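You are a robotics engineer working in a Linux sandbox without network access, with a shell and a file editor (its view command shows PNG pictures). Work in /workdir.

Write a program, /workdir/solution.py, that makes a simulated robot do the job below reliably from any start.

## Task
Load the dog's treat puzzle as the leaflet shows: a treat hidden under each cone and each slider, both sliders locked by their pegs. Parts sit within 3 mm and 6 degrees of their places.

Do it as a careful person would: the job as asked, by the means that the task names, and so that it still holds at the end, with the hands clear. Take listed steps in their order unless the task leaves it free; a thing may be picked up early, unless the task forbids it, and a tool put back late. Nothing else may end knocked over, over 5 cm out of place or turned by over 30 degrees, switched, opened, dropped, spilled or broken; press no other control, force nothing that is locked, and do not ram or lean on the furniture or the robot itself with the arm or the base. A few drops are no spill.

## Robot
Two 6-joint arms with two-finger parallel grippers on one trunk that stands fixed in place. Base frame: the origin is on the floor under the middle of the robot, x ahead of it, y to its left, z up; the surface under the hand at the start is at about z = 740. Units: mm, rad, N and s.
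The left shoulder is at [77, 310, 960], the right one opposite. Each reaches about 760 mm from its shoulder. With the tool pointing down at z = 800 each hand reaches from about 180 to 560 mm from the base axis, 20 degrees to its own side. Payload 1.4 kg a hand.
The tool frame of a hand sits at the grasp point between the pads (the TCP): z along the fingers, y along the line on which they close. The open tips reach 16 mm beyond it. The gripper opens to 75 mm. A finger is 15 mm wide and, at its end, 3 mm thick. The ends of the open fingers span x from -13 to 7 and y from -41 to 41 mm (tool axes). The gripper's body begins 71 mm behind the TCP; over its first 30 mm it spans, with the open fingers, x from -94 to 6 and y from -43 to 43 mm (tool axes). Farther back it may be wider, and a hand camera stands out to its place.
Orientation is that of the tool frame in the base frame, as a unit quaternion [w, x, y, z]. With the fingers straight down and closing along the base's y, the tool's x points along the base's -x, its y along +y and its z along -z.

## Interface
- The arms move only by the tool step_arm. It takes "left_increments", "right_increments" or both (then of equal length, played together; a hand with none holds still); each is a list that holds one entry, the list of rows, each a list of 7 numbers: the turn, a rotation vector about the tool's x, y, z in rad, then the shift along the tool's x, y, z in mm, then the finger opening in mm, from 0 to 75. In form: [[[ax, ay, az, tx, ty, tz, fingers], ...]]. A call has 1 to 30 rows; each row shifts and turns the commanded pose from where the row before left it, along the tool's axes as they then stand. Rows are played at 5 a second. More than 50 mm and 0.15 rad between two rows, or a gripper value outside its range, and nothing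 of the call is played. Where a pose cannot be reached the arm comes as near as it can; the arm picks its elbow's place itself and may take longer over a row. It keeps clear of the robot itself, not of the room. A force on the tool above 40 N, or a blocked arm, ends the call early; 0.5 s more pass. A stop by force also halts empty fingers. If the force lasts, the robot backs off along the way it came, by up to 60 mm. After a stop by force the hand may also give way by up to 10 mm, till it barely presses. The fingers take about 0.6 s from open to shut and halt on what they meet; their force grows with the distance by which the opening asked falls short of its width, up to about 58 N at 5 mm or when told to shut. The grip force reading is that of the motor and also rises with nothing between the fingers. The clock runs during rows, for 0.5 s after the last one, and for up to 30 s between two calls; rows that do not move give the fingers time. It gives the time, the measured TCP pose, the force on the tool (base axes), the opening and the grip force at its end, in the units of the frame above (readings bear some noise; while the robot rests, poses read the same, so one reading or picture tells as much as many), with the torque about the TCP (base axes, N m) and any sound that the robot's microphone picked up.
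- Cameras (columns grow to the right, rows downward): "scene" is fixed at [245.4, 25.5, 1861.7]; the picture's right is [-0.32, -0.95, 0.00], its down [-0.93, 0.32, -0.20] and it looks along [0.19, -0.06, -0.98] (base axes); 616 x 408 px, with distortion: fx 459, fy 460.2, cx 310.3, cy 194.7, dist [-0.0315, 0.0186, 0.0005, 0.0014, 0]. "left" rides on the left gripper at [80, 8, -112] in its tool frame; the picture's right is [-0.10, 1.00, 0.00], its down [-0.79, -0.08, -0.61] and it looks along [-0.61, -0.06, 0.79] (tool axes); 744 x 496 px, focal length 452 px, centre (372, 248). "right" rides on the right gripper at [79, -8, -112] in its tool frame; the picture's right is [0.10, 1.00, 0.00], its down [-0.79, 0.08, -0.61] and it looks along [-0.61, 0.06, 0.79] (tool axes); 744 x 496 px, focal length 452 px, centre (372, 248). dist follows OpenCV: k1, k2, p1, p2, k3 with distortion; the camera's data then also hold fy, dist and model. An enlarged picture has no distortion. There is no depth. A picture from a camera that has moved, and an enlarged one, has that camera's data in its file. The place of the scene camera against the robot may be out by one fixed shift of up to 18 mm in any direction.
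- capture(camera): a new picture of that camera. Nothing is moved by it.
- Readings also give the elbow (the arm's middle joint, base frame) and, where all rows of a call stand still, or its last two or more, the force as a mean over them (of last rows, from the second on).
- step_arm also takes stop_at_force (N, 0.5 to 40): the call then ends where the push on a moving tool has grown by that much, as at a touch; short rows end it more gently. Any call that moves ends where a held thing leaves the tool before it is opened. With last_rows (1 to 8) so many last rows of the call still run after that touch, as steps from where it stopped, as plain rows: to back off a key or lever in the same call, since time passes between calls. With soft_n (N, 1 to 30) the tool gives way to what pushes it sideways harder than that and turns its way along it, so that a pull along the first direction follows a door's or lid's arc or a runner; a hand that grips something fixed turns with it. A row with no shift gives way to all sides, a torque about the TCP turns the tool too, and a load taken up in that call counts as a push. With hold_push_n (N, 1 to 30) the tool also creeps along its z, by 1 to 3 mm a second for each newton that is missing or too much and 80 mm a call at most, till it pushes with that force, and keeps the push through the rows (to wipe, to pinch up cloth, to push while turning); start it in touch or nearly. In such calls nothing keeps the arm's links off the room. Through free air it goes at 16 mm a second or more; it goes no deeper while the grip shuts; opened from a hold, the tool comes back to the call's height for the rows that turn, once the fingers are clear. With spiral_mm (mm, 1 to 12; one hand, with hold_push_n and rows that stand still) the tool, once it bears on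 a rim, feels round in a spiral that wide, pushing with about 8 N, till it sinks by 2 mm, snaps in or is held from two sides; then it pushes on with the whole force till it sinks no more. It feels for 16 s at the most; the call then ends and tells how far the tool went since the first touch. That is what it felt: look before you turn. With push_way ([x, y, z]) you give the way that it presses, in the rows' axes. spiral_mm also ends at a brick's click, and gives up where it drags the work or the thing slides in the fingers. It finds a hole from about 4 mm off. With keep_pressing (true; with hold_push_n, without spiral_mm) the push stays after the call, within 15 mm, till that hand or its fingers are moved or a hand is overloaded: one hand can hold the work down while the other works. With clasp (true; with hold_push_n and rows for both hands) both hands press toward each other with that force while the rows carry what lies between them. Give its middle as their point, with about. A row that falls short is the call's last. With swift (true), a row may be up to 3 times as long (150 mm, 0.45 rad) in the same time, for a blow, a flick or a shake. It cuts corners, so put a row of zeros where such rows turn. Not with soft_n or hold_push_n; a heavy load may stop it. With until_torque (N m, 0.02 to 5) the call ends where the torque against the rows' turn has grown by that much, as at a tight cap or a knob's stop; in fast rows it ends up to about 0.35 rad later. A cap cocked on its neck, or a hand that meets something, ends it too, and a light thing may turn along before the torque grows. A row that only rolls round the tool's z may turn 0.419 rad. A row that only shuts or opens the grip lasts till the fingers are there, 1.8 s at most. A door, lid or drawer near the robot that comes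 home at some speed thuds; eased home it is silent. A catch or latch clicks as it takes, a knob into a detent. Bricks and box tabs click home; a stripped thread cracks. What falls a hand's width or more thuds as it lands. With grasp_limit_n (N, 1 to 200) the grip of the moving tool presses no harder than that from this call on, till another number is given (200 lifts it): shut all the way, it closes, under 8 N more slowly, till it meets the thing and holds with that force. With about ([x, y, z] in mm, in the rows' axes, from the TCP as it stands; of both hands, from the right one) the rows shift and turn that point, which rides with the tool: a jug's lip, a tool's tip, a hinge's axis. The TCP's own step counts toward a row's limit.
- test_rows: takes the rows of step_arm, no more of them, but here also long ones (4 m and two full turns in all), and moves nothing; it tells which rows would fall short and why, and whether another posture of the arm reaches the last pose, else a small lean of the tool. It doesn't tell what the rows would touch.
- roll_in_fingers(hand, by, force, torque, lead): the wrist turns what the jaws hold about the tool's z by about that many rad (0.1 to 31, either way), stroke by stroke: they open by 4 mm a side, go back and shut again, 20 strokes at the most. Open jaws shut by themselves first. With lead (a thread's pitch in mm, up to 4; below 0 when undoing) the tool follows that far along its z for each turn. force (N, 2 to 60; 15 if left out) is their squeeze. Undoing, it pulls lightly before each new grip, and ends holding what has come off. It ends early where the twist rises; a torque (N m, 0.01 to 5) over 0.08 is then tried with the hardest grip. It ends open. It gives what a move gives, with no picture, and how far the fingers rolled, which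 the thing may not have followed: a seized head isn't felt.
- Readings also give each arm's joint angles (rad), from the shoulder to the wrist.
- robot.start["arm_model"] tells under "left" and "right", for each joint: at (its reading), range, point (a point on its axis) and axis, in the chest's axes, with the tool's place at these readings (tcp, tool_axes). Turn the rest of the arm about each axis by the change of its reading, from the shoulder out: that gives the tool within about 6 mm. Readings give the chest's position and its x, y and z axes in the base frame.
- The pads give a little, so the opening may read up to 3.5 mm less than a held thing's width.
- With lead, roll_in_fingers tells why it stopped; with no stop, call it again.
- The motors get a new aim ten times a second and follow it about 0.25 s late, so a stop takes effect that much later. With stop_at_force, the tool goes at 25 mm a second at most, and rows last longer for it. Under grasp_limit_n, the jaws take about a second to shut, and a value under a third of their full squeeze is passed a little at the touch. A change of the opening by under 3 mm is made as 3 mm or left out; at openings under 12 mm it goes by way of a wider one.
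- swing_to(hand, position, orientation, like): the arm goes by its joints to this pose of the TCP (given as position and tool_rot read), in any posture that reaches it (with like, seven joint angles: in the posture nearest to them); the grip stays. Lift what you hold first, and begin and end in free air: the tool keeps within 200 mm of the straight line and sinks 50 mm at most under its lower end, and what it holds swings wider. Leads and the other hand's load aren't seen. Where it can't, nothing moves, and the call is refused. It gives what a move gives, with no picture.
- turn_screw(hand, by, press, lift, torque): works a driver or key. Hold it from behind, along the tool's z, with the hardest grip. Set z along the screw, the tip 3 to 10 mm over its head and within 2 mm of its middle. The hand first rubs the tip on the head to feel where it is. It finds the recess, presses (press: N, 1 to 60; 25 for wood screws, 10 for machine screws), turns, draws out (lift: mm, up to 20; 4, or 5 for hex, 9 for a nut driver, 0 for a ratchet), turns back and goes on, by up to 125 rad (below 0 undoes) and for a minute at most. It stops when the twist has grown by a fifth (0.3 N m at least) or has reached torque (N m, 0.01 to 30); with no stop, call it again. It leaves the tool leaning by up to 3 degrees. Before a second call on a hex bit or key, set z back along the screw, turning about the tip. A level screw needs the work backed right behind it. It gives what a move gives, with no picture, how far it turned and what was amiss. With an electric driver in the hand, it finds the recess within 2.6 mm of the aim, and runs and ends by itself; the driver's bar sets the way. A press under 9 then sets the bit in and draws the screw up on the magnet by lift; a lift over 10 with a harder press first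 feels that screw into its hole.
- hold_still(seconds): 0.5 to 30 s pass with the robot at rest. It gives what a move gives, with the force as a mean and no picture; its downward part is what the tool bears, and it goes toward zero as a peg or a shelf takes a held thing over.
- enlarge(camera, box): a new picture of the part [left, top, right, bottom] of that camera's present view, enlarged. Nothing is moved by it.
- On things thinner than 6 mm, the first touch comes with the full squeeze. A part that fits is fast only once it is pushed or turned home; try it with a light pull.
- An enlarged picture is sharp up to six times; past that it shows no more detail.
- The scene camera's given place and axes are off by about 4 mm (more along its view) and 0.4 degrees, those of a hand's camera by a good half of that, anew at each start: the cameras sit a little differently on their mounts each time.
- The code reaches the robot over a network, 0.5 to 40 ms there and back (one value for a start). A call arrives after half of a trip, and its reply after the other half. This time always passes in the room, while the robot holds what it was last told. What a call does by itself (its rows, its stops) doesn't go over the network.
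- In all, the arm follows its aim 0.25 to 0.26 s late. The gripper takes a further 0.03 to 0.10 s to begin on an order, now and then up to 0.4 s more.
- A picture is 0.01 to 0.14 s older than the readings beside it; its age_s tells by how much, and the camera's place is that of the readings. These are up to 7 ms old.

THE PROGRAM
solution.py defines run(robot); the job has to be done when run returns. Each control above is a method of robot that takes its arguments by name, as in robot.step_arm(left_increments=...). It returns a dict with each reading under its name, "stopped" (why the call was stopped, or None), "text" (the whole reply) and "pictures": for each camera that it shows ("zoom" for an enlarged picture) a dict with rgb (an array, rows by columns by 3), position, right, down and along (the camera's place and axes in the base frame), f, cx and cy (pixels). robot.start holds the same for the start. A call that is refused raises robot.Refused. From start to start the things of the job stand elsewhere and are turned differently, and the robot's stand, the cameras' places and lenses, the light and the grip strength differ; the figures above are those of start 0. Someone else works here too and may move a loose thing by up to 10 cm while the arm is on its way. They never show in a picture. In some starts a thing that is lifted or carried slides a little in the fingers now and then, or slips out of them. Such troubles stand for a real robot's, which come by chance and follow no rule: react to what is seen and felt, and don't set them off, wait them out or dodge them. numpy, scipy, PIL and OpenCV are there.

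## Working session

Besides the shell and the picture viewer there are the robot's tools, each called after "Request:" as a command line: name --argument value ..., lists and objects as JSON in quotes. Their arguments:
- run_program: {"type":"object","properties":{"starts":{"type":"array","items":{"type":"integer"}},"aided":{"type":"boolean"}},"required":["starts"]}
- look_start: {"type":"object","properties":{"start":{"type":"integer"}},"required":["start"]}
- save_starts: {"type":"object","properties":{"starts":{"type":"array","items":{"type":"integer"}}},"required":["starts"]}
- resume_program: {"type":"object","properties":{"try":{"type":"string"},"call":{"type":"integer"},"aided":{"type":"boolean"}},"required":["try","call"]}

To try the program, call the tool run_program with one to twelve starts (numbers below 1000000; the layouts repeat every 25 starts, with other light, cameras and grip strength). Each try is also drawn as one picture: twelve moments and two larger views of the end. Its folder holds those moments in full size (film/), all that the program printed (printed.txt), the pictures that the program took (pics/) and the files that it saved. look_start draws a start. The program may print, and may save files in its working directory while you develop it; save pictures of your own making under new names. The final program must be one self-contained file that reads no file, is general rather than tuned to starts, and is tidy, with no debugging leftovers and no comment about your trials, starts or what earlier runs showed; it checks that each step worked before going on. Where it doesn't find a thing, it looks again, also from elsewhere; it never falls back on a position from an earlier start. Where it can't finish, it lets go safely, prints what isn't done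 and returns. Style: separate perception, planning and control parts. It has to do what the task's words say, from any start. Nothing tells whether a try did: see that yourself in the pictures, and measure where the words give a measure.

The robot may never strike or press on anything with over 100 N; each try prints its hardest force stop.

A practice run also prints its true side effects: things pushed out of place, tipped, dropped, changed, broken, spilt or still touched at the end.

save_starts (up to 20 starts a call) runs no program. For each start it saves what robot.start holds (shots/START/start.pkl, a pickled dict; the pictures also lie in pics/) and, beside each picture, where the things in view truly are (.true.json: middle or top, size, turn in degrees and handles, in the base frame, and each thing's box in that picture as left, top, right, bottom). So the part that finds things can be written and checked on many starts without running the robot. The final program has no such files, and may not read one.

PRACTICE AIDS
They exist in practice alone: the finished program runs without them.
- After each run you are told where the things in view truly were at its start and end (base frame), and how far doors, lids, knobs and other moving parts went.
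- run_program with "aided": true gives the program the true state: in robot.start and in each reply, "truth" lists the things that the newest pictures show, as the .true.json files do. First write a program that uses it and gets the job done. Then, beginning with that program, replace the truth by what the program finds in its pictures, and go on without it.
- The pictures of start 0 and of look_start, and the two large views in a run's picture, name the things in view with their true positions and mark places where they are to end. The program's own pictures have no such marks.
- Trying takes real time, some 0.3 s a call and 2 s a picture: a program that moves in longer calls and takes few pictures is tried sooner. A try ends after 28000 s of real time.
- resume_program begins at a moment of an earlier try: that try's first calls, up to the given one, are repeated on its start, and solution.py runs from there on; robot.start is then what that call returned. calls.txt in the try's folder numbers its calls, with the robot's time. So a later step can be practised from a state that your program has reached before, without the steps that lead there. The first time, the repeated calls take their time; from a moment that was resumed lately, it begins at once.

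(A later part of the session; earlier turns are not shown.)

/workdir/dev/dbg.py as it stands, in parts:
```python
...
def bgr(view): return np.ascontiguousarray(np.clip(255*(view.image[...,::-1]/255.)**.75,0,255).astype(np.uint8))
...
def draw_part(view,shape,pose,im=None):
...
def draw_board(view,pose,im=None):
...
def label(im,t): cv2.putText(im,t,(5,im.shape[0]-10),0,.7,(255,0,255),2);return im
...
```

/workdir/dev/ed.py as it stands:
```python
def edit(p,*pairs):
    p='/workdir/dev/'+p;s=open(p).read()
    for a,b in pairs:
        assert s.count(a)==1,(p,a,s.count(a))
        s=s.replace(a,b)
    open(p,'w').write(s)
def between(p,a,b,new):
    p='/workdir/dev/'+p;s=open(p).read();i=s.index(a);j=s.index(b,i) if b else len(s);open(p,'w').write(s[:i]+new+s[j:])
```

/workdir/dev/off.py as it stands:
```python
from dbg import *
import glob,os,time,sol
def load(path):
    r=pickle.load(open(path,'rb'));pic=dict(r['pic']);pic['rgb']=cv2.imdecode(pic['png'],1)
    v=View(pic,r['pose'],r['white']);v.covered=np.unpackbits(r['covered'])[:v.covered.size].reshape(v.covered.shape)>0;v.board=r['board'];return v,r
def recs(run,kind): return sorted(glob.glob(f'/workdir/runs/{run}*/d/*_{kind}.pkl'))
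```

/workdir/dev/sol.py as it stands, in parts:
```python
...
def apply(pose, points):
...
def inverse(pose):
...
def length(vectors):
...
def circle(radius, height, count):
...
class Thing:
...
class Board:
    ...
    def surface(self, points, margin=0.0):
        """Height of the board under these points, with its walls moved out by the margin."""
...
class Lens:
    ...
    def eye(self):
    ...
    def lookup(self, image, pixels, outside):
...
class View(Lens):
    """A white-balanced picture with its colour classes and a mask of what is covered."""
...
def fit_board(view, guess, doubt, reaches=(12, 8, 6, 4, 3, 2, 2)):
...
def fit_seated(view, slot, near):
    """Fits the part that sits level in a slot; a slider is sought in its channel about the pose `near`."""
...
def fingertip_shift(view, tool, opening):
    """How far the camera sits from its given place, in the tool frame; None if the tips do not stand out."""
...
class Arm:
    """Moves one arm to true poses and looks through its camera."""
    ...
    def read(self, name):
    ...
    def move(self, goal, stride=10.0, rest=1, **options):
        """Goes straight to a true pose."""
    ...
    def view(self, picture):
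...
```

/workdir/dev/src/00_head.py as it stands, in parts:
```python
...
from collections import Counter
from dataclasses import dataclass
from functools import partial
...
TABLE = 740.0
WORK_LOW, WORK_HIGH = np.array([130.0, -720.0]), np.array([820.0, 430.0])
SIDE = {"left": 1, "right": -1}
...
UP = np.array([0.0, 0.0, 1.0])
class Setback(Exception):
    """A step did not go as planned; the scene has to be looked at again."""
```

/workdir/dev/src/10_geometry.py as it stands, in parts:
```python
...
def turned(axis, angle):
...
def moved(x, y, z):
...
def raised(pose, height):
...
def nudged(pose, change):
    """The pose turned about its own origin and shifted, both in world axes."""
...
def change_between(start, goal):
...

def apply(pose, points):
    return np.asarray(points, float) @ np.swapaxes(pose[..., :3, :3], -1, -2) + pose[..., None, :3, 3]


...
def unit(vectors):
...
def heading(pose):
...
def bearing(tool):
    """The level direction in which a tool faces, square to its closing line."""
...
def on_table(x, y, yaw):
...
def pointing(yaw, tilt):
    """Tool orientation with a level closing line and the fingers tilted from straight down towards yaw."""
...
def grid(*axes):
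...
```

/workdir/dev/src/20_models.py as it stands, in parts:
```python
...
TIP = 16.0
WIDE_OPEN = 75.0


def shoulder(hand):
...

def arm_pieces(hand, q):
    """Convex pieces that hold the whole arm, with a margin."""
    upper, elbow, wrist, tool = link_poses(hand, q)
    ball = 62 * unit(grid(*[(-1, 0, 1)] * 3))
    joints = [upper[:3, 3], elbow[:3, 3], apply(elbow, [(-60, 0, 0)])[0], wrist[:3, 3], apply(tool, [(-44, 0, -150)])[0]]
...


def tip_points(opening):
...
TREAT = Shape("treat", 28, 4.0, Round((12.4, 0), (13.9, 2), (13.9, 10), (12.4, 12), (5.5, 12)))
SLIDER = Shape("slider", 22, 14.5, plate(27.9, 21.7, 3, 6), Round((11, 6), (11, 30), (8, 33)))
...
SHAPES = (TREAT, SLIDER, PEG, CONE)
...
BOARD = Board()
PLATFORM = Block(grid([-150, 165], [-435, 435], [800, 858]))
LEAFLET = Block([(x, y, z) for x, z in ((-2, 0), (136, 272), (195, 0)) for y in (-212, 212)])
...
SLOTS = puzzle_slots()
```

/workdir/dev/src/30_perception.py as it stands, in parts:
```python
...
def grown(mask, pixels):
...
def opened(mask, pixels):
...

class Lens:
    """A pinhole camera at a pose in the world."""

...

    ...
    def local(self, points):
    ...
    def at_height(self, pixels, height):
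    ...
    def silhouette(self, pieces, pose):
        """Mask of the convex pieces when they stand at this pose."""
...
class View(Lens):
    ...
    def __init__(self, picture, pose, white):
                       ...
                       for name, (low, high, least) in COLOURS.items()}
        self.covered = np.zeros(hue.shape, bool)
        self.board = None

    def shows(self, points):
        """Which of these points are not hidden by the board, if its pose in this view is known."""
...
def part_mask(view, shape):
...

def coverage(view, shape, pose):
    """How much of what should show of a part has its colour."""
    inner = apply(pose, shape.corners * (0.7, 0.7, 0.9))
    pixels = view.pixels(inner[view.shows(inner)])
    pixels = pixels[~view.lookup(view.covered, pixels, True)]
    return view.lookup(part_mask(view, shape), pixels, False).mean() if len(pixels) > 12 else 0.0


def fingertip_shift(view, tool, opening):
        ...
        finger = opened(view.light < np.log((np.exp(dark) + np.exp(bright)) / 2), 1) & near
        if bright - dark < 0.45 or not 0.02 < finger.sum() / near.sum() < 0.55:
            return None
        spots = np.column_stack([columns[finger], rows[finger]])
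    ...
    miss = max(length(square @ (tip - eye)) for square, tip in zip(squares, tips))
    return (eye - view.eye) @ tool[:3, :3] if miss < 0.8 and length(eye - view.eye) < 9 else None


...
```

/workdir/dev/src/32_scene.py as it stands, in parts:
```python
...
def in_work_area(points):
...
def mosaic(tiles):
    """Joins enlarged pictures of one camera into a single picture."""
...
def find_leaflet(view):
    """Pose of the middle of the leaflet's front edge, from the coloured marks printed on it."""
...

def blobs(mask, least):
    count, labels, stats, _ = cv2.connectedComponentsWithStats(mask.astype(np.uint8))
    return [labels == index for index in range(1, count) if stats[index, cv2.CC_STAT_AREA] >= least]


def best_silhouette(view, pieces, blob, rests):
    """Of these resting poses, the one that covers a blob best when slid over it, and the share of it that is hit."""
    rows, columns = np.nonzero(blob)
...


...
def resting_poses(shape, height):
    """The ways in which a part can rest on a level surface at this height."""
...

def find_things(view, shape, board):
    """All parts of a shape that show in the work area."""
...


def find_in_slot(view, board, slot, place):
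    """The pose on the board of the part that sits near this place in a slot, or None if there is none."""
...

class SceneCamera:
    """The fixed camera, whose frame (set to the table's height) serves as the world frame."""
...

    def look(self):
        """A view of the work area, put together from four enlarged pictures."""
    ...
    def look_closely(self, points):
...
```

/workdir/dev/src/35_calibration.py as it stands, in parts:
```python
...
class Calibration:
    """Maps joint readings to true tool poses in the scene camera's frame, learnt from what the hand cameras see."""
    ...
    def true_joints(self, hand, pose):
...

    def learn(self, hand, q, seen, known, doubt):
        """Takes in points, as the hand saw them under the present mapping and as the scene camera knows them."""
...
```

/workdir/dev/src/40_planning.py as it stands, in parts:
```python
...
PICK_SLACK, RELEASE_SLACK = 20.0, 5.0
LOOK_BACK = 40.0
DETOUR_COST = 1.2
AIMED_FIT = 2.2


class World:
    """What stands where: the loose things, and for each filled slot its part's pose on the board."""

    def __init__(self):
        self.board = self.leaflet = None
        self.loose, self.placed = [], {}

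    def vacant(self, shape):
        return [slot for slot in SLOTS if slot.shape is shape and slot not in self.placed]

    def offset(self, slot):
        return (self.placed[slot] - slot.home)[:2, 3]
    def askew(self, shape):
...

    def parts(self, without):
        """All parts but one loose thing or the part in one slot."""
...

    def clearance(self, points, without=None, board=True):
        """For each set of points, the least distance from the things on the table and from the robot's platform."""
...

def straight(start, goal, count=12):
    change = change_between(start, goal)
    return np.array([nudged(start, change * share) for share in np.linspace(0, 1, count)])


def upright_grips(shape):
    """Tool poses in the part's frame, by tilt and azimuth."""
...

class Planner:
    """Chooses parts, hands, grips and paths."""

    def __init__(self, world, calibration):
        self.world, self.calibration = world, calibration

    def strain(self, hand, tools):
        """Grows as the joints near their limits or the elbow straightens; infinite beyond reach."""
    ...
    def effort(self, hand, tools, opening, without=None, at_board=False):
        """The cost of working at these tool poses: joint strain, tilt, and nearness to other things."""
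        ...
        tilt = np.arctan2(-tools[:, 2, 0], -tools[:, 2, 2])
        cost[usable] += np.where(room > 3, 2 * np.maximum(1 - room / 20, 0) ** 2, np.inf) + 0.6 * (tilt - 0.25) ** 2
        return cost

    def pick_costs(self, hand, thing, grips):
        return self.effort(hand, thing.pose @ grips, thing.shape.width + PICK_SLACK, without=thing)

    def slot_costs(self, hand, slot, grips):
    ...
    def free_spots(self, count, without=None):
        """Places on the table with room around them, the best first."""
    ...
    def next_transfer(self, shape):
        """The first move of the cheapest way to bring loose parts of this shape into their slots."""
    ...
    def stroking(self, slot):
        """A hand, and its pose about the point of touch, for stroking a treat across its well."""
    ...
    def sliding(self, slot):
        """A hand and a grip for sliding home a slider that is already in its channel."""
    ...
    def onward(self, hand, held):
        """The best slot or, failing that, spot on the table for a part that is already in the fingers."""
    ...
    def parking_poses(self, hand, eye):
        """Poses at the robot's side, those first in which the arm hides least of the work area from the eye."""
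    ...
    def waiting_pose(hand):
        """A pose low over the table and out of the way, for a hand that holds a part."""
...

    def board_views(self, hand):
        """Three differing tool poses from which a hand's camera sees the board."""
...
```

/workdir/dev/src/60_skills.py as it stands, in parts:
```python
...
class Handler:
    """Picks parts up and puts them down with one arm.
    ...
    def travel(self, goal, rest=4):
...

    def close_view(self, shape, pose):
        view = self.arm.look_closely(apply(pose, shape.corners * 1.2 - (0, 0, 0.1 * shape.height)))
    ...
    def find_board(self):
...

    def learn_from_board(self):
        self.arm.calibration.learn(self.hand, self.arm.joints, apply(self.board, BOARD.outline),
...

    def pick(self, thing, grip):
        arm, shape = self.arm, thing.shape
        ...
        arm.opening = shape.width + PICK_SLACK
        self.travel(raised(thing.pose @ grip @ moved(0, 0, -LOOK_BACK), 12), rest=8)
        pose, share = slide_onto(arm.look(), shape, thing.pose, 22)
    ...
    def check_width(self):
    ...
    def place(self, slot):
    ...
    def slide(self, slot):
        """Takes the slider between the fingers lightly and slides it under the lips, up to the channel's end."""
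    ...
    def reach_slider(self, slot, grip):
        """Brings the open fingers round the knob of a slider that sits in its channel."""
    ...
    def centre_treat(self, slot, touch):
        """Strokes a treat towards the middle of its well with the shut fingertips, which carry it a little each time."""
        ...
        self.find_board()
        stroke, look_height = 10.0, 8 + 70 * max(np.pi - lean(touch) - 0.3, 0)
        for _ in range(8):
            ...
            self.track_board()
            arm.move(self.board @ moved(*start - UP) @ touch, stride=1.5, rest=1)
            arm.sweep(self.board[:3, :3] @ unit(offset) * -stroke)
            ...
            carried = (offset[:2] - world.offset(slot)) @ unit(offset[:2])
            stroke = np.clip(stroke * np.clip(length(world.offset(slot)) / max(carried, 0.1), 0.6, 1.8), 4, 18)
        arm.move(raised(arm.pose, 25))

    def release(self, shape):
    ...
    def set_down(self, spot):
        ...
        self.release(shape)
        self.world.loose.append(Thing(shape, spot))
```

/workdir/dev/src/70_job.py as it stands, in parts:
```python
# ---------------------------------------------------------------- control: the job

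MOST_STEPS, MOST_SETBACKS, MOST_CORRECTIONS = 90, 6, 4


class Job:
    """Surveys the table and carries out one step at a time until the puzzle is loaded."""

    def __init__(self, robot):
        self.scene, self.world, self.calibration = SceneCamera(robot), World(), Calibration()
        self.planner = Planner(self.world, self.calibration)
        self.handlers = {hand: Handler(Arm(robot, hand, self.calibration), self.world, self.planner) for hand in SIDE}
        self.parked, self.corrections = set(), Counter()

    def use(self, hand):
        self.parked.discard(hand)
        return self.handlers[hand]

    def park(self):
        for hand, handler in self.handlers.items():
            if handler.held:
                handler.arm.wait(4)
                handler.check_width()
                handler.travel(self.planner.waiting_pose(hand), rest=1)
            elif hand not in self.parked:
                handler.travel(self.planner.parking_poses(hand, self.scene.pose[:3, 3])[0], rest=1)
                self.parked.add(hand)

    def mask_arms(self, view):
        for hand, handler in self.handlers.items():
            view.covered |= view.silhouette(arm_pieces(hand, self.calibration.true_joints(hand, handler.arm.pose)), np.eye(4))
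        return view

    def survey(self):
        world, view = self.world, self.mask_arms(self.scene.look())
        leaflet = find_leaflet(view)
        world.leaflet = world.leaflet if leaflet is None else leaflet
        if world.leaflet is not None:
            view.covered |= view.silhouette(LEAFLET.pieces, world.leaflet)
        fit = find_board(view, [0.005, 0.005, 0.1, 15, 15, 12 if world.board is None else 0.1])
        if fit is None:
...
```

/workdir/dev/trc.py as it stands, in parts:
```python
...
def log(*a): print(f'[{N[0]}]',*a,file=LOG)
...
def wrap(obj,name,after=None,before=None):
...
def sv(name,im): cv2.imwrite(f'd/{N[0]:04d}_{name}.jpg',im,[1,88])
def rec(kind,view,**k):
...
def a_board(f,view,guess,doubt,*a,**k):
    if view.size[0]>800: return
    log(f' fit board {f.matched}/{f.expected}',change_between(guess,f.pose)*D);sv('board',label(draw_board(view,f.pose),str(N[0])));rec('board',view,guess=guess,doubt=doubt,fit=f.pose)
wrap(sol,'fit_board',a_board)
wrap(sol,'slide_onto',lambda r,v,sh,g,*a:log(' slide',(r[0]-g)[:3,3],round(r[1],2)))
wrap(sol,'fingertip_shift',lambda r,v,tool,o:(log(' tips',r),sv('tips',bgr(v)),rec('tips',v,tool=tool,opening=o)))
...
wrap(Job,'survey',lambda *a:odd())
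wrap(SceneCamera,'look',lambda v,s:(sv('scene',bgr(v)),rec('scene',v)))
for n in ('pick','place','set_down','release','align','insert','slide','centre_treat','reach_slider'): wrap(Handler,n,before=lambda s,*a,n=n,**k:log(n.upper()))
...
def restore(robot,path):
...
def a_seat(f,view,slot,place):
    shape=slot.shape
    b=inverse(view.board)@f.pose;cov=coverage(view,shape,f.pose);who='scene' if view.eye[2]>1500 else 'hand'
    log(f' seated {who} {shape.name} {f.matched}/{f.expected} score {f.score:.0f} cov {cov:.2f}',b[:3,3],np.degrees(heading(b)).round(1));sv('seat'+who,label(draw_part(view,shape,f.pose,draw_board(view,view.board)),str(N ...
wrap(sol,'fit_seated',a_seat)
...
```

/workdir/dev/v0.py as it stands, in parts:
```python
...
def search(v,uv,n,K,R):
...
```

View /tmp/m.png

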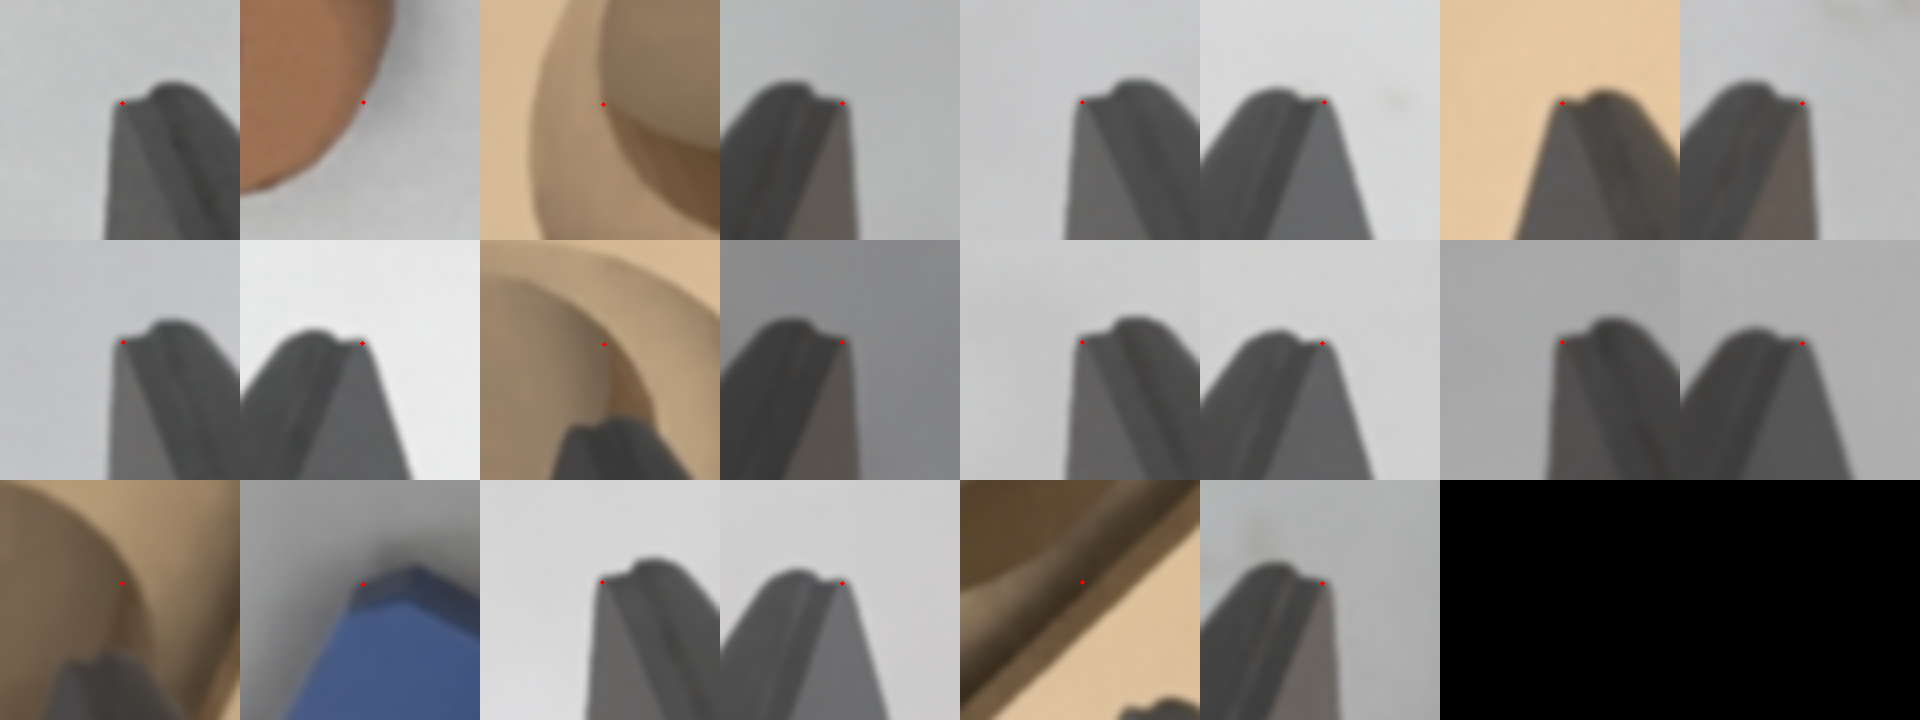

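```bash
cd /workdir/dev && cat > t7.py <<'E'
from off import *
import re
for s in (1,2,3,5,6):
    L=open(f'/workdir/runs/029_start{s}/log.txt').read()
    for kind in ('board','treat','slider','peg','cone'):
        m=np.array([(int(a),int(b),int(c)) for a,b,c in re.findall(r'\[(\d+)\]  fit %s (\d+)/(\d+)'%kind,L)])
        if len(m): sh=m[:,1]/np.maximum(m[:,2],1);i=np.argsort(sh)[:4];print(s,kind,len(m),'share pct',np.percentile(sh,(0,5,25,50)),'matched',np.percentile(m[:,1],(0,5,50)),'worst',m[i,0])
v,r=load(recs('029_start3','board')[-12]);print(r['n'],v.image.shape,r['white'])
v,r=load('/workdir/runs/029_start3/d/0754_board.pkl');raw=cv2.imdecode(r['pic']['png'],1)
for name,(x,y) in dict(wood=(250,60),wood2=(540,100),wood3=(170,100),side=(120,70),table=(60,220),peg=(450,248),well=(420,45),chan=(400,20)).items(): print(name,raw[y,x],np.degrees(np.arctan2(*np.diff(-np.log(v.image[y,x]))[::-1])).round(),v.saturation[y,x].round(2))
E
python3 t7.py
```

```text
1 board 235 share pct [0.67 0.76 0.9  0.95] matched [ 69.  90. 170.] worst [838 813 813 810]
1 treat 46 share pct [0.6  0.62 0.71 0.8 ] matched [ 74.  77. 111.] worst [ 51  75  54 180]
1 slider 17 share pct [0.82 0.82 0.84 0.87] matched [127.  132.6 186. ] worst [559 550 562 553]
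1 peg 22 share pct [0.6  0.7  0.83 0.91] matched [ 70.   100.75 132.5 ] worst [670 666 657 654]
1 cone 38 share pct [0.77 0.84 0.89 0.93] matched [125. 126. 148.] worst [796 808 805 811]
2 board 68 share pct [0.56 0.58 0.7  0.95] matched [137.  155.7 218. ] worst [ 78 229 162 221]
2 treat 40 share pct [0.59 0.63 0.71 0.78] matched [72.  78.9 92. ] worst [204  45 181 175]
3 board 265 share pct [0.25 0.51 0.91 0.96] matched [ 43.   84.2 182. ] worst [770 770 818 818]
3 treat 48 share pct [0.55 0.61 0.73 0.79] matched [71.  75.7 97.5] worst [141 138 144  75]
3 slider 26 share pct [0.75 0.75 0.79 0.81] matched [132.   139.25 163.  ] worst [832 835 800 768]
5 board 154 share pct [0.72 0.73 0.88 0.93] matched [ 30.   84.3 166. ] worst [413 416 413 416]
5 treat 46 share pct [0.   0.46 0.62 0.78] matched [ 0.   54.25 98.  ] worst [ 39 105 102 108]
5 slider 19 share pct [0.77 0.79 0.8  0.88] matched [119.  132.5 157. ] worst [259 317 249 320]
5 peg 20 share pct [0.74 0.8  0.83 0.87] matched [ 99.  102.8 138. ] worst [404 408 420 414]
5 cone 33 share pct [0.8  0.85 0.87 0.92] matched [127.  127.6 151. ] worst [553 455 562 496]
6 board 77 share pct [0.9  0.93 0.96 0.97] matched [132.  137.4 264. ] worst [202 196 199 227]
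6 treat 36 share pct [0.62 0.65 0.7  0.8 ] matched [80. 83. 97.] worst [162 168 188  57]
818 (496, 744, 3) [0.97 1.02 1.01]
wood [230 197 141] 59.0 0.38
wood2 [255 249 187] 76.0 0.29
wood3 [253 233 172] 67.0 0.32
side [140 121  88] 58.0 0.36
table [231 245 244] -158.0 0.01
peg [208 174  52] 79.0 1.06
well [83 61 34] 57.0 0.64
chan [187 161 116] 57.0 0.37
```

```bash
cd /workdir/dev && cat > slips.py <<'E'
import re,sys,glob,numpy as np
np.set_printoptions(precision=1,suppress=True)
for d in sorted(glob.glob(f'/workdir/runs/{sys.argv[1]}_*')):
    last=None;o=[];what=''
    for l in open(d+'/log.txt'):
        if l.rstrip().endswith('PICK'): last=None
        m=re.search(r"TRANSFER \('\w+', '(\w+)",l)
        if m: what=m[1]
        m=re.match(r'\[(\d+)\]   held \[(.*?)\] ax \[(.*?)\]',l)
        if m:
            v=np.array((m[2]+' '+m[3]).split(),float)
            if last is not None and (np.abs(v-last)[:3].max()>1.5 or np.abs(v-last)[3:].max()>.04): o.append(f'{m[1]} {what} {(v-last)[:3]} {(v-last)[3:]*57}')
            last=v
    print(d.split('/')[-1],o)
E
python3 slips.py 029; cd ../runs;  sed -n '/^\[6[78][0-9]\] SLIDE/,/^\[742\]/p' 029_start3/log.txt | grep -v "fit board" | cut -c1-170 | grep -v "seated scene treat"
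```

```text
029_start1 []
029_start2 ['151 treat [-1.3  0.1  1.8] [ 0.6  0.  -0.6]']
029_start3 ['78 treat [-1.2  0.2  1.6] [ 1.1  0.  -0.6]', '147 treat [-1.2 -0.   1.7] [ 0.6 -0.6  0. ]']
029_start4 []
029_start5 ['64 treat [-1.4 -0.1  1.7] [ 0.6 -0.  -0.6]']
029_start6 []
[689] SLIDE
[691]  seated hand slider 147/185 score 150 cov 0.63 [133.06  49.49  21.95] -179.4
[692]   step r n=3 t=981 {'grasp_limit_n': 3} F=[ 0.8 -0.5 -0.2] w=21.5 g=2.8 lag [0.22 0.19 2.55] q [21. 56. 68. 16. -4. -6.]
[693]   step r n=11 t=983  F=[2.7 1.2 0. ] w=21.5 g=2.5 lag [ 2.15 -1.39  1.74] q [22. 51. 78. 10. -3. -5.]
[695]   step r n=11 t=986  F=[2.  0.3 1. ] w=21.5 g=2.7 lag [ 1.66 -0.56  0.81] q [24. 47. 86.  6. -2. -4.]
[697]   step r n=11 t=989  F=[0.3 0.  1.7] w=21.5 g=2.7 lag [ 3.02 -0.69  0.78] q [25. 44. 92.  3. -1. -3.]
[699]   step r n=11 t=992  F=[ 2.1 -0.2  0.2] w=21.5 g=2.4 lag [ 3.06 -0.96  0.62] q [26. 40. 98.  0. -0. -2.]
[701]   step r n=3 t=993  F=[-1.3 -1.1 -0.2] w=21.5 g=2.2 lag [ 0.4 -0.9  0.7] q [26. 40. 98.  1.  0. -2.]
[701] RELEASE
[702]   step r n=3 t=994  F=[ 0.8 -1.1 -0.2] w=32.6 g=0.1 lag [ 0.2 -1.   0.3] q [26. 40. 98.  0.  0. -2.]
[703]   step r n=8 t=997  F=[ 0.9  0.1 -0.9] w=32.6 g=0.1 lag [ 0.69  0.35 -0.27] q [26. 37. 97.  5.  0. -2.]
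[705]   step r n=9 t=1005  F=[ 1.  -2.   0.7] w=32.6 g=0.1 lag [-0.55  0.53 -1.49] q [-92.   5.  94.  76.   1.  -2.]
[714]  seated scene slider 187/195 score 176 cov 1.00 [51.35 50.22 22.  ] 179.4
[714] SURVEY board [ 475.05 -124.52] -3.6 [('s', 631, 85), ('p', 690, -221), ('p', 547, 330), ('c', 441, -331), ('c', 528, 106), ('c', 582, 254)] placed t[-1.2  0.2] t[-0
[714]   TRUTH board [483.0, -124.0, 756.0] -4.0 treat [ -0.4 -51.2  14. ] t0; treat [-49.4  47.7  14. ] t0; treat [ 94.7 -49.5  14. ] t0; treat [-95.7 -50.8  14. ] t0; sl
[714] SLIDING slider 2 right 20 70.0
[714] REACH_SLIDER
[716]   step r n=13 t=1018  F=[-1.3  0.2  0.7] w=36.6 g=0.1 lag [-1.78  0.05  2.9 ] q [ 25.  49.  63.  48. -12. -40.]
[719]  seated hand slider 159/190 score 154 cov 1.00 [51.49 50.2  21.96] 179.5
[720]   step r n=10 t=1021  F=[ 1.4 -0.2  0.7] w=36.6 g=0.0 lag [-0.61  0.49 -0.46] q [ 25.  53.  64.  43. -12. -40.]
[722]  seated hand slider 157/180 score 150 cov 0.98 [51.49 50.2  21.98] 179.4
[723]   step r n=8 t=1024  F=[-0.3  0.   1.2] w=36.6 g=0.0 lag [ 0.17 -0.07  2.15] q [ 25.  54.  67.  39. -13. -40.]
[723] SLIDE
[725]  seated hand slider 147/166 score 145 cov 0.97 [51.46 50.26 21.96] 179.3
[726]   step r n=3 t=1026 {'grasp_limit_n': 3} F=[0.8 0.2 1.4] w=21.5 g=5.3 lag [0.57 0.43 1.85] q [ 25.  54.  66.  39. -13. -40.]
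[727]   step r n=7 t=1028  F=[3.  0.1 1.5] w=21.5 g=5.8 lag [5.62 1.28 1.96] q [ 25.  52.  71.  36. -13. -40.]
[729]   step r n=3 t=1030  F=[-2.  -0.2 -1.8] w=21.5 g=6.5 lag [ 0.7 -1.1  0.8] q [ 25.  51.  71.  36. -12. -40.]
[729] RELEASE
[730]   step r n=3 t=1031  F=[-0.3  0.1  0.2] w=32.6 g=0.1 lag [ 0.7 -1.   0.8] q [ 25.  51.  71.  36. -12. -40.]
[731]   step r n=8 t=1033  F=[-0.6  0.   0.4] w=32.6 g=0.0 lag [ 1.02  0.15 -0.59] q [ 25.  50.  68.  41. -12. -40.]
[733]   step r n=9 t=1042  F=[ 0.  -1.1  1. ] w=32.6 g=0.0 lag [ 2.05 -1.67 -2.89] q [-91.   5.  94.  76.   1.  -2.]
```

```bash
cd /workdir/dev && python3 - <<'E'
from ed import *
# ---- perception
edit('src/30_perception.py',
('''        self.covered = np.zeros(hue.shape, bool)
''','''        glare = (picture["rgb"][..., 0] > 242) & (hue > 46) & (hue < 105) & (np.abs(self.saturation - 0.32) < 0.22)
        self.colour["wood"] |= glare
        self.colour["peg"] &= ~glare
        self.covered = np.zeros(hue.shape, bool)
'''),
('''def coverage(view, shape, pose):
    """How much of what should show of a part has its colour."""
    inner = apply(pose, shape.corners * (0.7, 0.7, 0.9))
    pixels = view.pixels(inner[view.shows(inner)])
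''','''def coverage(view, shape, pose, shown=True):
    """How much of what the board lets show of a part (or of what it should hide) has the part's colour."""
    inner = apply(pose, shape.corners * (0.7, 0.7, 0.9))
    pixels = view.pixels(inner[view.shows(inner) == shown])
'''),
('''        if bright - dark < 0.45 or not 0.02 < finger.sum() / near.sum() < 0.55:
''','''        if bright - dark < 0.45 or not 0.02 < finger.sum() / near.sum() < 0.55 or len(blobs(finger, 1)) > 1:
'''),
('''miss < 0.8 and length(eye - view.eye) < 9 else''','''miss < 0.5 and length(eye - view.eye) < 12 else'''),
('''class Lens:
''','''def blobs(mask, least):
    count, labels, stats, _ = cv2.connectedComponentsWithStats(mask.astype(np.uint8))
    return [labels == index for index in range(1, count) if stats[index, cv2.CC_STAT_AREA] >= least]


class Lens:
'''))
between('src/32_scene.py','def blobs(','def best_silhouette','')
between('src/32_scene.py','def find_things(','def find_in_slot','''def locate(view, shape, blob):
    """The pose of the part that shows as this blob, on the table or else on the board, and how well it covers it."""
    lenient = copy.copy(view)
    others = np.any([view.colour[other.name] for other in SHAPES if other is not shape], 0)
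    lenient.covered = view.covered | (view.silhouette(BOARD.block.pieces, view.board) | opened(others, 2)) & ~blob
    pose, share = best_silhouette(lenient, shape.pieces, blob, resting_poses(shape, TABLE))
    if coverage(view, shape, pose, shown=False) < 0.6:
        return pose, share
    for level in (BOARD.TOP, BOARD.SEAT):
        pose, share = best_silhouette(view, shape.pieces, blob, resting_poses(shape, TABLE + level))
        if BOARD.surface(apply(inverse(view.board) @ pose, circle(shape.width / 2 - 3, 0, 8))).max() >= level:
            break
    return pose, share


def find_things(view, shape):
    """All parts of a shape that show in the work area."""
    things = []
    bare = (view.saturation < 0.2) & (view.light > np.percentile(view.light, 90) - 0.9)
    queue = blobs(part_mask(view, shape), 40)
    while queue:
        blob = queue.pop()
        spot = view.at_height(np.argwhere(blob).mean(0)[::-1], TABLE + shape.height / 2)
        size = 2 * shape.radius * shape.height * (view.focal / view.local(spot)[2]) ** 2
        if not in_work_area(spot) or not 0.3 * size < blob.sum() < 8 * size:
            continue
        pose, share = locate(view, shape, blob)
        outline = grown(view.silhouette(shape.pieces, pose), 2)
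        ring = grown(outline, 4) & ~outline & ~view.covered
        if share > 0.62 and ring.any() and (bare | view.colour["wood"])[ring].mean() > 0.4:
            things.append(Thing(shape, pose))
            queue += blobs(blob & ~outline, 40)
    return things


''')
E
grep -n "def opened" -A8 src/30_perception.py; cat t1.py | head -40; ls /workdir/shots
```

```text
18:def opened(mask, pixels):
19-    return grown(~grown(~mask, pixels), pixels)
20-
21-
22-def blobs(mask, least):
23-    count, labels, stats, _ = cv2.connectedComponentsWithStats(mask.astype(np.uint8))
24-    return [labels == index for index in range(1, count) if stats[index, cv2.CC_STAT_AREA] >= least]
25-
26-
from dbg import *
from mont import mont
import time
ims=[]
for run in ('009_start25','009_start30'):
  for t,h,r,pic,z,tr in pickle.load(open(f'../runs/{run}/log.pkl','rb')):
    sh=SH[t['name'].split()[-1]];cp=camera_pose(pic);w=table_white(pic,cp)
    if w is None: w=np.ones(3);print('nowhite')
    v=View(z,cp,w);g=on_table(*t['centre'][:2],np.radians(t['yaw']))
    t0=time.time();f=fit_part(v,sh,g,[.03,.03,.1,15,15,15],(60,40,24,14,8,5,4,3,2.5))
    print(sh.name,w,f.matched,f.expected,change_between(g,f.pose)*[57,57,57,1,1,1],round(time.time()-t0,2))
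    ims.append(draw_part(v,sh,f.pose)[:400,150:600])
mont(ims,5,'/tmp/m.png',size=(380,338))
0
1
10
11
2
3
4
5
6
7
8
9
```

```bash
cd /workdir/dev && python3 - <<'E'
from ed import *
edit('src/20_models.py',
('''WIDE_OPEN = 75.0
''','''WIDE_OPEN = 75.0
CAMERA = moved(80, 0, -112) @ turned(Y, -0.657)
'''),
('''def arm_pieces(hand, q):''','''def in_sight(points):
    """Which of these points, given in the tool frame, the hand's camera sees past the open fingers."""
    up, side, ahead = np.moveaxis(apply(inverse(CAMERA), points), -1, 0)
    past_fingers = (up > 0.12 * ahead) | (np.abs(side) < 0.2 * ahead) & (up > -0.3 * ahead)
    return (np.abs(side) < 0.75 * ahead) & (up < 0.5 * ahead) & past_fingers


def arm_pieces(hand, q):'''))
between('src/32_scene.py','def find_in_slot','class SceneCamera','''def find_in_slot(view, slot):
    """The pose on the board of the part that sits in a slot, or None if there is none."""
    places = straight(slot.home, slot.entry, 19 if slot.shape is SLIDER else 1)
    shares = [coverage(view, slot.shape, view.board @ place) for place in places]
    if max(shares) < 0.4:
        return None
    fit = fit_seated(view, slot, places[np.argmax(shares)])
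    return inverse(view.board) @ fit.pose if fit.share > 0.5 and coverage(view, slot.shape, fit.pose) > 0.6 else None


''')
between('src/32_scene.py','    def look(self):',None,'''    def look(self, points):
        """A view that holds these points, put together from four enlarged pictures."""
        lens = Lens(self.picture, self.pose)
        corners = np.clip(lens.pixels(points), 0, lens.size)
        middle, span = (corners.min(0) + corners.max(0)) / 2, np.ptp(corners, axis=0)
        size = lens.size * max(np.max(span / lens.size) * 0.55, 1 / 6)
        origins = np.clip(middle - size / 2 + grid((-1, 1), (-1, 1)) * np.maximum(span - size, 0) / 2, 0, lens.size - size)
        tiles = [self.robot.enlarge(camera="scene", box=[int(value) for value in (*origin, *(origin + size))])
                 for origin in np.unique(origins, axis=0)]
        return View(mosaic([tile["pictures"]["zoom"] for tile in tiles]), self.pose, self.white)


''')
# straight() moves to geometry
between('src/40_planning.py','def straight(','def upright_grips','''def look_pose(tools):
    """From where the hand looks at a part before it moves in to grip it."""
    return raised(tools @ moved(0, 0, -LOOK_BACK), 12)


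''')
edit('src/10_geometry.py',('def apply(pose','''def straight(start, goal, count=12):
    change = change_between(start, goal)
    return np.array([nudged(start, change * share) for share in np.linspace(0, 1, count)])


def apply(pose'''))
edit('src/40_planning.py',
('''AIMED_FIT = 2.2
''','''AIMED_FIT = 2.2
TABLE_SPOTS = grid(range(180, 800, 30), range(-660, 420, 30), [TABLE + 8])
'''),
('''        self.world, self.calibration = world, calibration
''','''        self.world, self.calibration = world, calibration
        self.mishaps = []
'''),
('''"""Chooses parts, hands, grips and paths."""''','''"""Chooses parts, hands, grips and paths, and shuns the hands and tool poses listed in `mishaps`."""'''),
('''+ 0.6 * (tilt - 0.25) ** 2
''','''+ 0.6 * (tilt - 0.25) ** 2
        for other, pose in self.mishaps:
            alike = (other == hand) * np.exp((np.sum(tools[:, :3, :3] * pose[:3, :3], (1, 2)) - 3) / 0.3)
            cost[usable] += (0.1 + 0.6 * alike) * np.exp(-(length(tools[:, :2, 3] - pose[:2, 3]) / 70) ** 2)
'''),
('''        return self.effort(hand, thing.pose @ grips, thing.shape.width + PICK_SLACK, without=thing)
''','''        tools, foot = thing.pose @ grips, thing.pose[:3, 3] + 8 * UP
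        eyes = (look_pose(tools) @ CAMERA)[..., None, :3, 3]
        sight = self.world.clearance(foot + (eyes - foot) * np.linspace(0.15, 1, 9)[:, None], thing)
        efforts = [self.effort(hand, poses, thing.shape.width + PICK_SLACK, thing) for poses in (tools, look_pose(tools))]
        return np.maximum(efforts[0], efforts[1] - 1) + 2 * np.maximum(1 - sight / 12, 0) ** 2
'''),
('''        self.loose, self.placed = [], {}
''','''        self.loose, self.placed = [], {}
        self.hidden = np.zeros(len(TABLE_SPOTS), bool)
'''),
('''"""What stands where: the loose things, and for each filled slot its part's pose on the board."""''',
'''"""What stands where: the loose things, and for each filled slot its part's pose on the board.

    `hidden` tells which of the table's spots the scene camera cannot see.
    """'''),
('''    def offset(self, slot):''','''    def missing(self, shape):
        return len(self.vacant(shape)) > sum(thing.shape is shape for thing in self.loose)

    def add(self, things):
        """Takes in those of these things that are not known yet."""
        self.loose += [thing for thing in things if all(length((thing.pose - other.pose)[:2, 3]) > 22
                                                        for other in self.parts() if other.shape is thing.shape)]

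    def offset(self, slot):'''),
('def parts(self, without):','def parts(self, without=None):'))
between('src/40_planning.py','    def board_views(',None,'''    def lookouts(self, hand):
        """Tool poses well above the table that the hand reaches easily, and where its camera then is."""
        swing, reach, height, yaw, tilt = grid(np.arange(-1.2, 1.3, 0.24), range(260, 560, 58), (125, 160),
                                               (-0.5, 0, 0.5), np.arange(0, 1.1, 0.25)).T
        tools = moved(*shoulder(hand)[:2], TABLE) @ turned(Z, swing) @ moved(reach, 0, height) @ pointing(yaw, tilt)
        tools = tools[(tools[:, 0, 3] > 280) & (np.abs(tools[:, 1, 3] + 90) < 430)]
        tools = tools[self.effort(hand, tools, WIDE_OPEN) < 1.0]
        return tools, (tools @ CAMERA)[:, :3, 3]

    def plain_views(self, hand):
        """Tool poses in which the hand's camera sees the open fingertips against the bare table."""
        tools, eyes = self.lookouts(hand)
        rays = apply(tools, grid((-2, 13), (-46, -30, 30, 46), [TIP])) - eyes[:, None]
        behind = np.concatenate([eyes[:, None] + rays * (TABLE + z - eyes[:, None, 2:]) / rays[..., 2:] for z in (5, 30)], 1)
        merit = np.minimum(self.world.clearance(behind), 40) * np.all(np.abs(behind[..., :2] - (480, -110)) < (250, 440), (1, 2))
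        return varied(tools, merit * (1 - self.effort(hand, tools, WIDE_OPEN) / 4), 4)

    def board_views(self, hand):
        """Tool poses from which the hand's camera sees much of the board."""
        tools, eyes = self.lookouts(hand)
        share = in_sight(apply(inverse(tools), apply(self.world.board, BOARD.points[::8]))).mean(1)
        rays = eyes - apply(self.world.board, [BOARD.TOP * UP])
        return varied(tools, share * unit(rays)[:, 2] / np.maximum(length(rays), 300), 6)

    def search_views(self, count):
        """Hands and tool poses that look over the table between them, first where the scene camera cannot."""
        options, seen = [], []
        for hand in SIDE:
            tools, eyes = self.lookouts(hand)
            options += [(hand, tool) for tool in tools]
            seen.append(in_sight(apply(inverse(tools), TABLE_SPOTS)) & (unit(eyes[:, None] - TABLE_SPOTS)[..., 2] > 0.6))
        seen = np.vstack(seen)
        worth = np.where(self.world.hidden, 5.0, 1.0) * (self.world.clearance(TABLE_SPOTS[:, None]) > 5)
        for _ in range(count):
            best = np.argmax(seen @ worth)
            worth[seen[best]] /= 8
            yield options[best]


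''')
edit('src/40_planning.py',('class Planner:','''def varied(tools, merit, count):
    """Poses of high merit that differ from each other, the best first."""
    chosen = []
    for _ in range(count):
        chosen.append(tools[merit.argmax()])
        apart = length(tools[:, :3, 3] - chosen[-1][:3, 3]) / 90, length(tools[:, :3, 1] - chosen[-1][:3, 1]) / 0.6
        merit = merit * (1 - 0.7 * np.exp(-np.hypot(*apart) ** 2))
    return chosen


class Planner:'''))
edit('src/60_skills.py',
('self.travel(raised(thing.pose @ grip @ moved(0, 0, -LOOK_BACK), 12), rest=8)','self.travel(look_pose(thing.pose @ grip), rest=8)'),
('''        stroke, look_height = 10.0, 8''','''        stroke, press, look_height = 10.0, 1.0, 8'''),
('moved(*start - UP)','moved(*start - press * UP)'),
('''            stroke = np.clip(stroke * np.clip(length(world.offset(slot)) / max(carried, 0.1), 0.6, 1.8), 4, 18)
''','''            if carried < 0.25:
                press = min(press + 0.8, 5)
            stroke = np.clip(stroke * np.clip(length(world.offset(slot)) / max(carried, 0.1), 0.6, 1.4), 4, 16)
'''),
('''    def close_view(self''','''    def retreat(self):
        if self.arm.pose[2, 3] < TABLE + 100:
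            self.arm.move(raised(self.arm.pose, 35), stride=6)

    def fix_mount(self):
        """Finds where the camera sits on the hand, from how it sees the fingertips."""
        arm = self.arm
        for pose in self.planner.plain_views(self.hand):
            self.travel(pose)
            arm.look()
            view = arm.look_closely(apply(arm.pose, tip_points(WIDE_OPEN + 10)))
            shift = fingertip_shift(view, arm.pose, arm.read("width"))
            if shift is not None:
                arm.mount = moved(*shift) @ arm.mount
                return

    def calibrate(self):
        """Learns the arm's errors from three views of the board."""
        self.fix_mount()
        arm, wanted = self.arm, 3
        for pose in self.planner.board_views(self.hand):
            self.travel(pose, rest=6)
            with suppress(Setback):
                self.find_board()
                arm.calibration.learn(self.hand, arm.joints, apply(self.board, BOARD.outline),
                                      apply(self.world.board, BOARD.outline), [2, 2, 0.7])
                wanted -= 1
            if not wanted:
                return
        raise Setback(f"the {self.hand} hand does not see the board")

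    def look_around(self, pose):
        """Looks for the missing parts from this tool pose."""
        self.arm.opening = WIDE_OPEN
        self.travel(pose)
        view = self.world.mask(self.arm.look(), 8)
        for shape in filter(self.world.missing, SHAPES):
            self.world.add(find_things(view, shape))

    def close_view(self'''))
between('src/60_skills.py','    def learn_from_board','    def pick(','')
edit('src/00_head.py',('from dataclasses','from contextlib import suppress\nfrom dataclasses'))
edit('src/35_calibration.py',('    def learn(self','''    def forget(self, hand):
        self.sightings[hand] = []

    def learn(self'''))
edit('src/40_planning.py',('    def clearance(self','''    def mask(self, view, margin):
        """Marks in a view what is no loose part: the platform, the leaflet, and the parts in their slots."""
        solids = [(slot.shape, self.board @ place) for slot, place in self.placed.items()]
        for solid, pose in solids + [(PLATFORM, np.eye(4)), (LEAFLET, self.leaflet)]:
            if pose is not None:
                view.covered |= grown(view.silhouette(solid.pieces, pose), margin)
        view.board = self.board
        return view

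    def clearance(self'''))
open('src/70_job.py','w').write('''# ---------------------------------------------------------------- control: the job

MOST_STEPS, MOST_SETBACKS, MOST_CORRECTIONS, MOST_SEARCHES = 100, 10, 4, 2


class Job:
    """Surveys the table and carries out one step at a time until the puzzle is loaded."""

    def __init__(self, robot):
        self.scene, self.world, self.calibration = SceneCamera(robot), World(), Calibration()
        self.planner = Planner(self.world, self.calibration)
        self.handlers = {hand: Handler(Arm(robot, hand, self.calibration), self.world, self.planner) for hand in SIDE}
        self.parked, self.calibrated, self.corrections, self.vain_searches = set(), set(), Counter(), 0
        self.working = self.reached_for = None

    def use(self, hand):
        self.park(but=hand)
        self.parked.discard(hand)
        self.working = self.handlers[hand]
        return self.working

    def park(self, but=None):
        """Takes the hands out of the way; one that holds a part waits low over the table."""
        for hand in sorted(set(SIDE) - self.parked - {but}):
            handler = self.handlers[hand]
            handler.retreat()
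            if handler.held:
                handler.travel(self.planner.waiting_pose(hand), rest=1)
                handler.check_width()
            else:
                handler.travel(self.planner.parking_poses(hand, self.scene.pose[:3, 3])[0], rest=1)
                self.parked.add(hand)

    def look(self, points):
        view = self.scene.look(points)
        for hand, handler in self.handlers.items():
            view.covered |= view.silhouette(arm_pieces(hand, self.calibration.true_joints(hand, handler.arm.pose)), np.eye(4))
        return view

    def survey(self):
        self.park()
        view = self.look(grid(*zip(WORK_LOW, WORK_HIGH), [TABLE, TABLE + 100]))
        self.locate_board(view)
        if self.reached_for:
            self.inspect_slots()
        self.list_things(self.world.mask(view, 2))

    def locate_board(self, view):
        world, leaflet = self.world, find_leaflet(view)
        world.leaflet = world.leaflet if leaflet is None else leaflet
        if world.leaflet is not None:
            view.covered |= view.silhouette(LEAFLET.pieces, world.leaflet)
        fit = find_board(view, [0.005, 0.005, 0.1, 15, 15, 12 if world.board is None else 0.1])
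        if fit is None:
            raise Setback("the board is not to be seen")
        if world.board is None:
            view.pose = self.scene.pose = raised(self.scene.pose, TABLE - fit.pose[2, 3])
        world.board = on_table(*fit.pose[:2, 3], heading(fit.pose))

    def inspect_slots(self):
        """Finds which slots hold their parts, and how; what is covered or out of sight counts as unchanged."""
        world = self.world
        view = self.look(apply(world.board, BOARD.block.pieces[0] * (1.08, 1.1, 1.8)))
        view.board = fit_board(view, world.board, [0.002, 0.002, 0.004, 1, 1, 0.1], (6, 4, 3, 2, 2)).pose
        for slot in sorted(SLOTS, key=lambda slot: slot.cover is not None):
            around = apply(view.board @ world.placed.get(slot, slot.home), circle(slot.shape.radius, slot.shape.height, 8))
            if slot.cover not in world.placed and not view.lookup(view.covered, view.pixels(around), True).any():
                world.placed[slot] = find_in_slot(view, slot)
                if world.placed[slot] is None:
                    del world.placed[slot]

    def list_things(self, view):
        """Lists the loose parts; where too few show, those known from before are taken to be still there."""
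        world = self.world
        before, world.loose = world.loose, [thing for shape in SHAPES for thing in find_things(view, shape)]
        world.add([thing for thing in before if thing is not self.reached_for and world.missing(thing.shape)])
        world.hidden = view.lookup(view.covered, view.pixels(TABLE_SPOTS), True) | ~view.shows(TABLE_SPOTS)

    def calibrate(self, hand):
        """Calibrates an arm against the board, which has to stay put meanwhile."""
        board = self.world.board
        self.calibration.forget(hand)
        self.use(hand).calibrate()
        self.survey()
        if length(apply(self.world.board, BOARD.outline) - apply(board, BOARD.outline)).max() < 3:
            self.calibrated.add(hand)

    def search(self):
        """Looks over the table with the hands' cameras until no part is missing."""
        self.vain_searches += 1
        for hand, pose in self.planner.search_views(12):
            self.use(hand).look_around(pose)
            if not any(map(self.world.missing, SHAPES)):
                self.vain_searches = 0
                break

    def correct(self, slot):
        self.corrections[slot] += 1
        if slot.shape is TREAT:
            hand, touch = self.planner.stroking(slot)
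            self.use(hand).centre_treat(slot, touch)
        else:
            hand, grip = self.planner.sliding(slot)
            self.use(hand).reach_slider(slot, grip)
            self.use(hand).slide(slot)

    def carry_out(self, transfer):
        handler = self.use(transfer.hand)
        if not handler.held:
            self.reached_for = transfer.thing
            handler.pick(transfer.thing, transfer.grip)
        if transfer.slot:
            handler.place(transfer.slot)
        else:
            handler.set_down(transfer.spot)

    def next_step(self):
        """What is to be done next, or None."""
        for hand, handler in self.handlers.items():
            if hand not in self.calibrated:
                return partial(self.calibrate, hand)
            if handler.held:
                return partial(self.carry_out, self.planner.onward(hand, handler.held))
        if any(map(self.world.missing, SHAPES)) and self.vain_searches < MOST_SEARCHES:
            return self.search
        for shape in SHAPES:
            for slot in self.world.askew(shape):
                if shape in (TREAT, SLIDER) and self.corrections[slot] < MOST_CORRECTIONS:
                    return partial(self.correct, slot)
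            if self.world.vacant(shape):
                return partial(self.carry_out, self.planner.next_transfer(shape))
        return None

    def step(self):
        """Looks at the scene and does one step; tells whether there was one to do."""
        self.working = None
        self.survey()
        action = self.next_step()
        if action:
            action()
        return action is not None

    def do(self):
        setbacks = 0
        for _ in range(MOST_STEPS):
            try:
                if not self.step():
                    break
                setbacks = 0
            except Setback as setback:
                print(f"Looking again: {setback}.")
                if self.working:
                    self.planner.mishaps.append((self.working.hand, self.working.arm.pose))
                setbacks += 1
                if setbacks == MOST_SETBACKS:
                    break
        self.finish()

    def finish(self):
        """Puts down whatever is still held, clears the hands and tells what is not done."""
        for handler in self.handlers.values():
            if handler.held:
                with suppress(Setback):
                    handler.let_go()
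        with suppress(Setback):
            self.park()
        undone = [f"the {slot.name} is not in its place" for slot in SLOTS
                  if slot not in self.world.placed or length(self.world.offset(slot)) > 3]
        print("Not done: " + "; ".join(undone) + "." if undone else "The puzzle is loaded.")


def run(robot):
    Job(robot).do()
''')
edit('src/60_skills.py',('''        self.world.loose.append(Thing(shape, spot))
''','''        self.world.loose.append(Thing(shape, spot))

    def let_go(self):
        """Lowers the held part onto a free spot of the table, as it is held, and opens the fingers."""
        arm, shape = self.arm, self.held.shape
        self.retreat()
        spot = min(self.planner.free_spots(8), key=lambda spot: length(spot[:2, 3] - shoulder(self.hand)[:2]))
        self.travel(moved(*spot[:2, 3], TABLE + 80) @ pointing(0, 0.2))
        arm.move(raised(arm.pose, TABLE + 2 - apply(arm.pose @ self.held.pose, shape.corners)[:, 2].min()), stride=4, rest=2)
        self.release(shape)
'''))
edit('trc.py',("wrap(SceneCamera,'look',lambda v,s:(sv('scene',bgr(v)),rec('scene',v)))","wrap(SceneCamera,'look',lambda v,s,p:(sv('scene',bgr(v)),rec('scene',v)))\nwrap(Handler,'look_around',lambda r,s,p:log('LOOK_AROUND',s.hand,p[:3,3],[(t.shape.name[0],*t.pose[:3,3].round().astype(int).tolist()) for t in s.world.loose]))"),
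("sv('seat'+who,label(draw_part(view,shape,f.pose,draw_board(view,view.board)),str(N[0])));rec('seat'+who,view,shape=shape.name,slot=slot.name,place=place,fit=f.pose)",
 "\n    if who=='hand': sv('seat'+who,label(draw_part(view,shape,f.pose,draw_board(view,view.board)),str(N[0])));rec('seat'+who,view,shape=shape.name,slot=slot.name,place=place,fit=f.pose)"),
("wrap(sol,'slide_onto',lambda r,v,sh,g,*a:log(' slide',(r[0]-g)[:3,3],round(r[1],2)))","wrap(sol,'slide_onto',lambda r,v,sh,g,*a:(log(' slide',(r[0]-g)[:3,3],round(r[1],2)),sv('look',draw_part(v,sh,r[0])),rec('look',v,shape=sh.name,guess=g)))"),
("    if view.size[0]>800: return\n","    if view.eye[2]>1200: return\n"),
("who='scene' if view.eye[2]>1500","who='scene' if view.eye[2]>1200"))
E
python3 build.py e2; cat > t8.py <<'E'
from off import *
import trc
job,_=trc.restore(None,'/workdir/runs/029_start6/state/'+sorted(os.listdir('/workdir/runs/029_start6/state'))[-1])
w=job.world;P=Planner(w,job.calibration);w.hidden=np.zeros(len(TABLE_SPOTS),bool)
def show(t): return f"{t[:3,3].round()} tilt {trc.tilt(t)} yaw {np.degrees(bearing(t)):.0f}"
t0=time.time();t=P.next_transfer(TREAT);print(t.hand,show(t.thing.pose@t.grip),t.cost,t.slot and t.slot.name,time.time()-t0)
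for h in SIDE:
    print(h,len(P.lookouts(h)[0]))
    for p in P.plain_views(h): print(' plain',show(p))
    for p in P.board_views(h): print(' board',show(p),in_sight(apply(inverse(p),apply(w.board,BOARD.points[::8]))).mean())
for h,p in P.search_views(12): print('search',h,show(p))
print(time.time()-t0)
E
cd /tmp && PYTHONPATH=/workdir/dev python3 /workdir/dev/t8.py
```

```text
Traceback (most recent call last):
  File "/workdir/dev/t8.py", line 1, in <module>
    from off import *
  File "/workdir/dev/off.py", line 1, in <module>
    from dbg import *
  File "/workdir/dev/dbg.py", line 1, in <module>
    from sol import *
  File "/workdir/dev/sol.py", line 13, in <module>
    import cv2
ModuleNotFoundError: No module named 'cv2'
```

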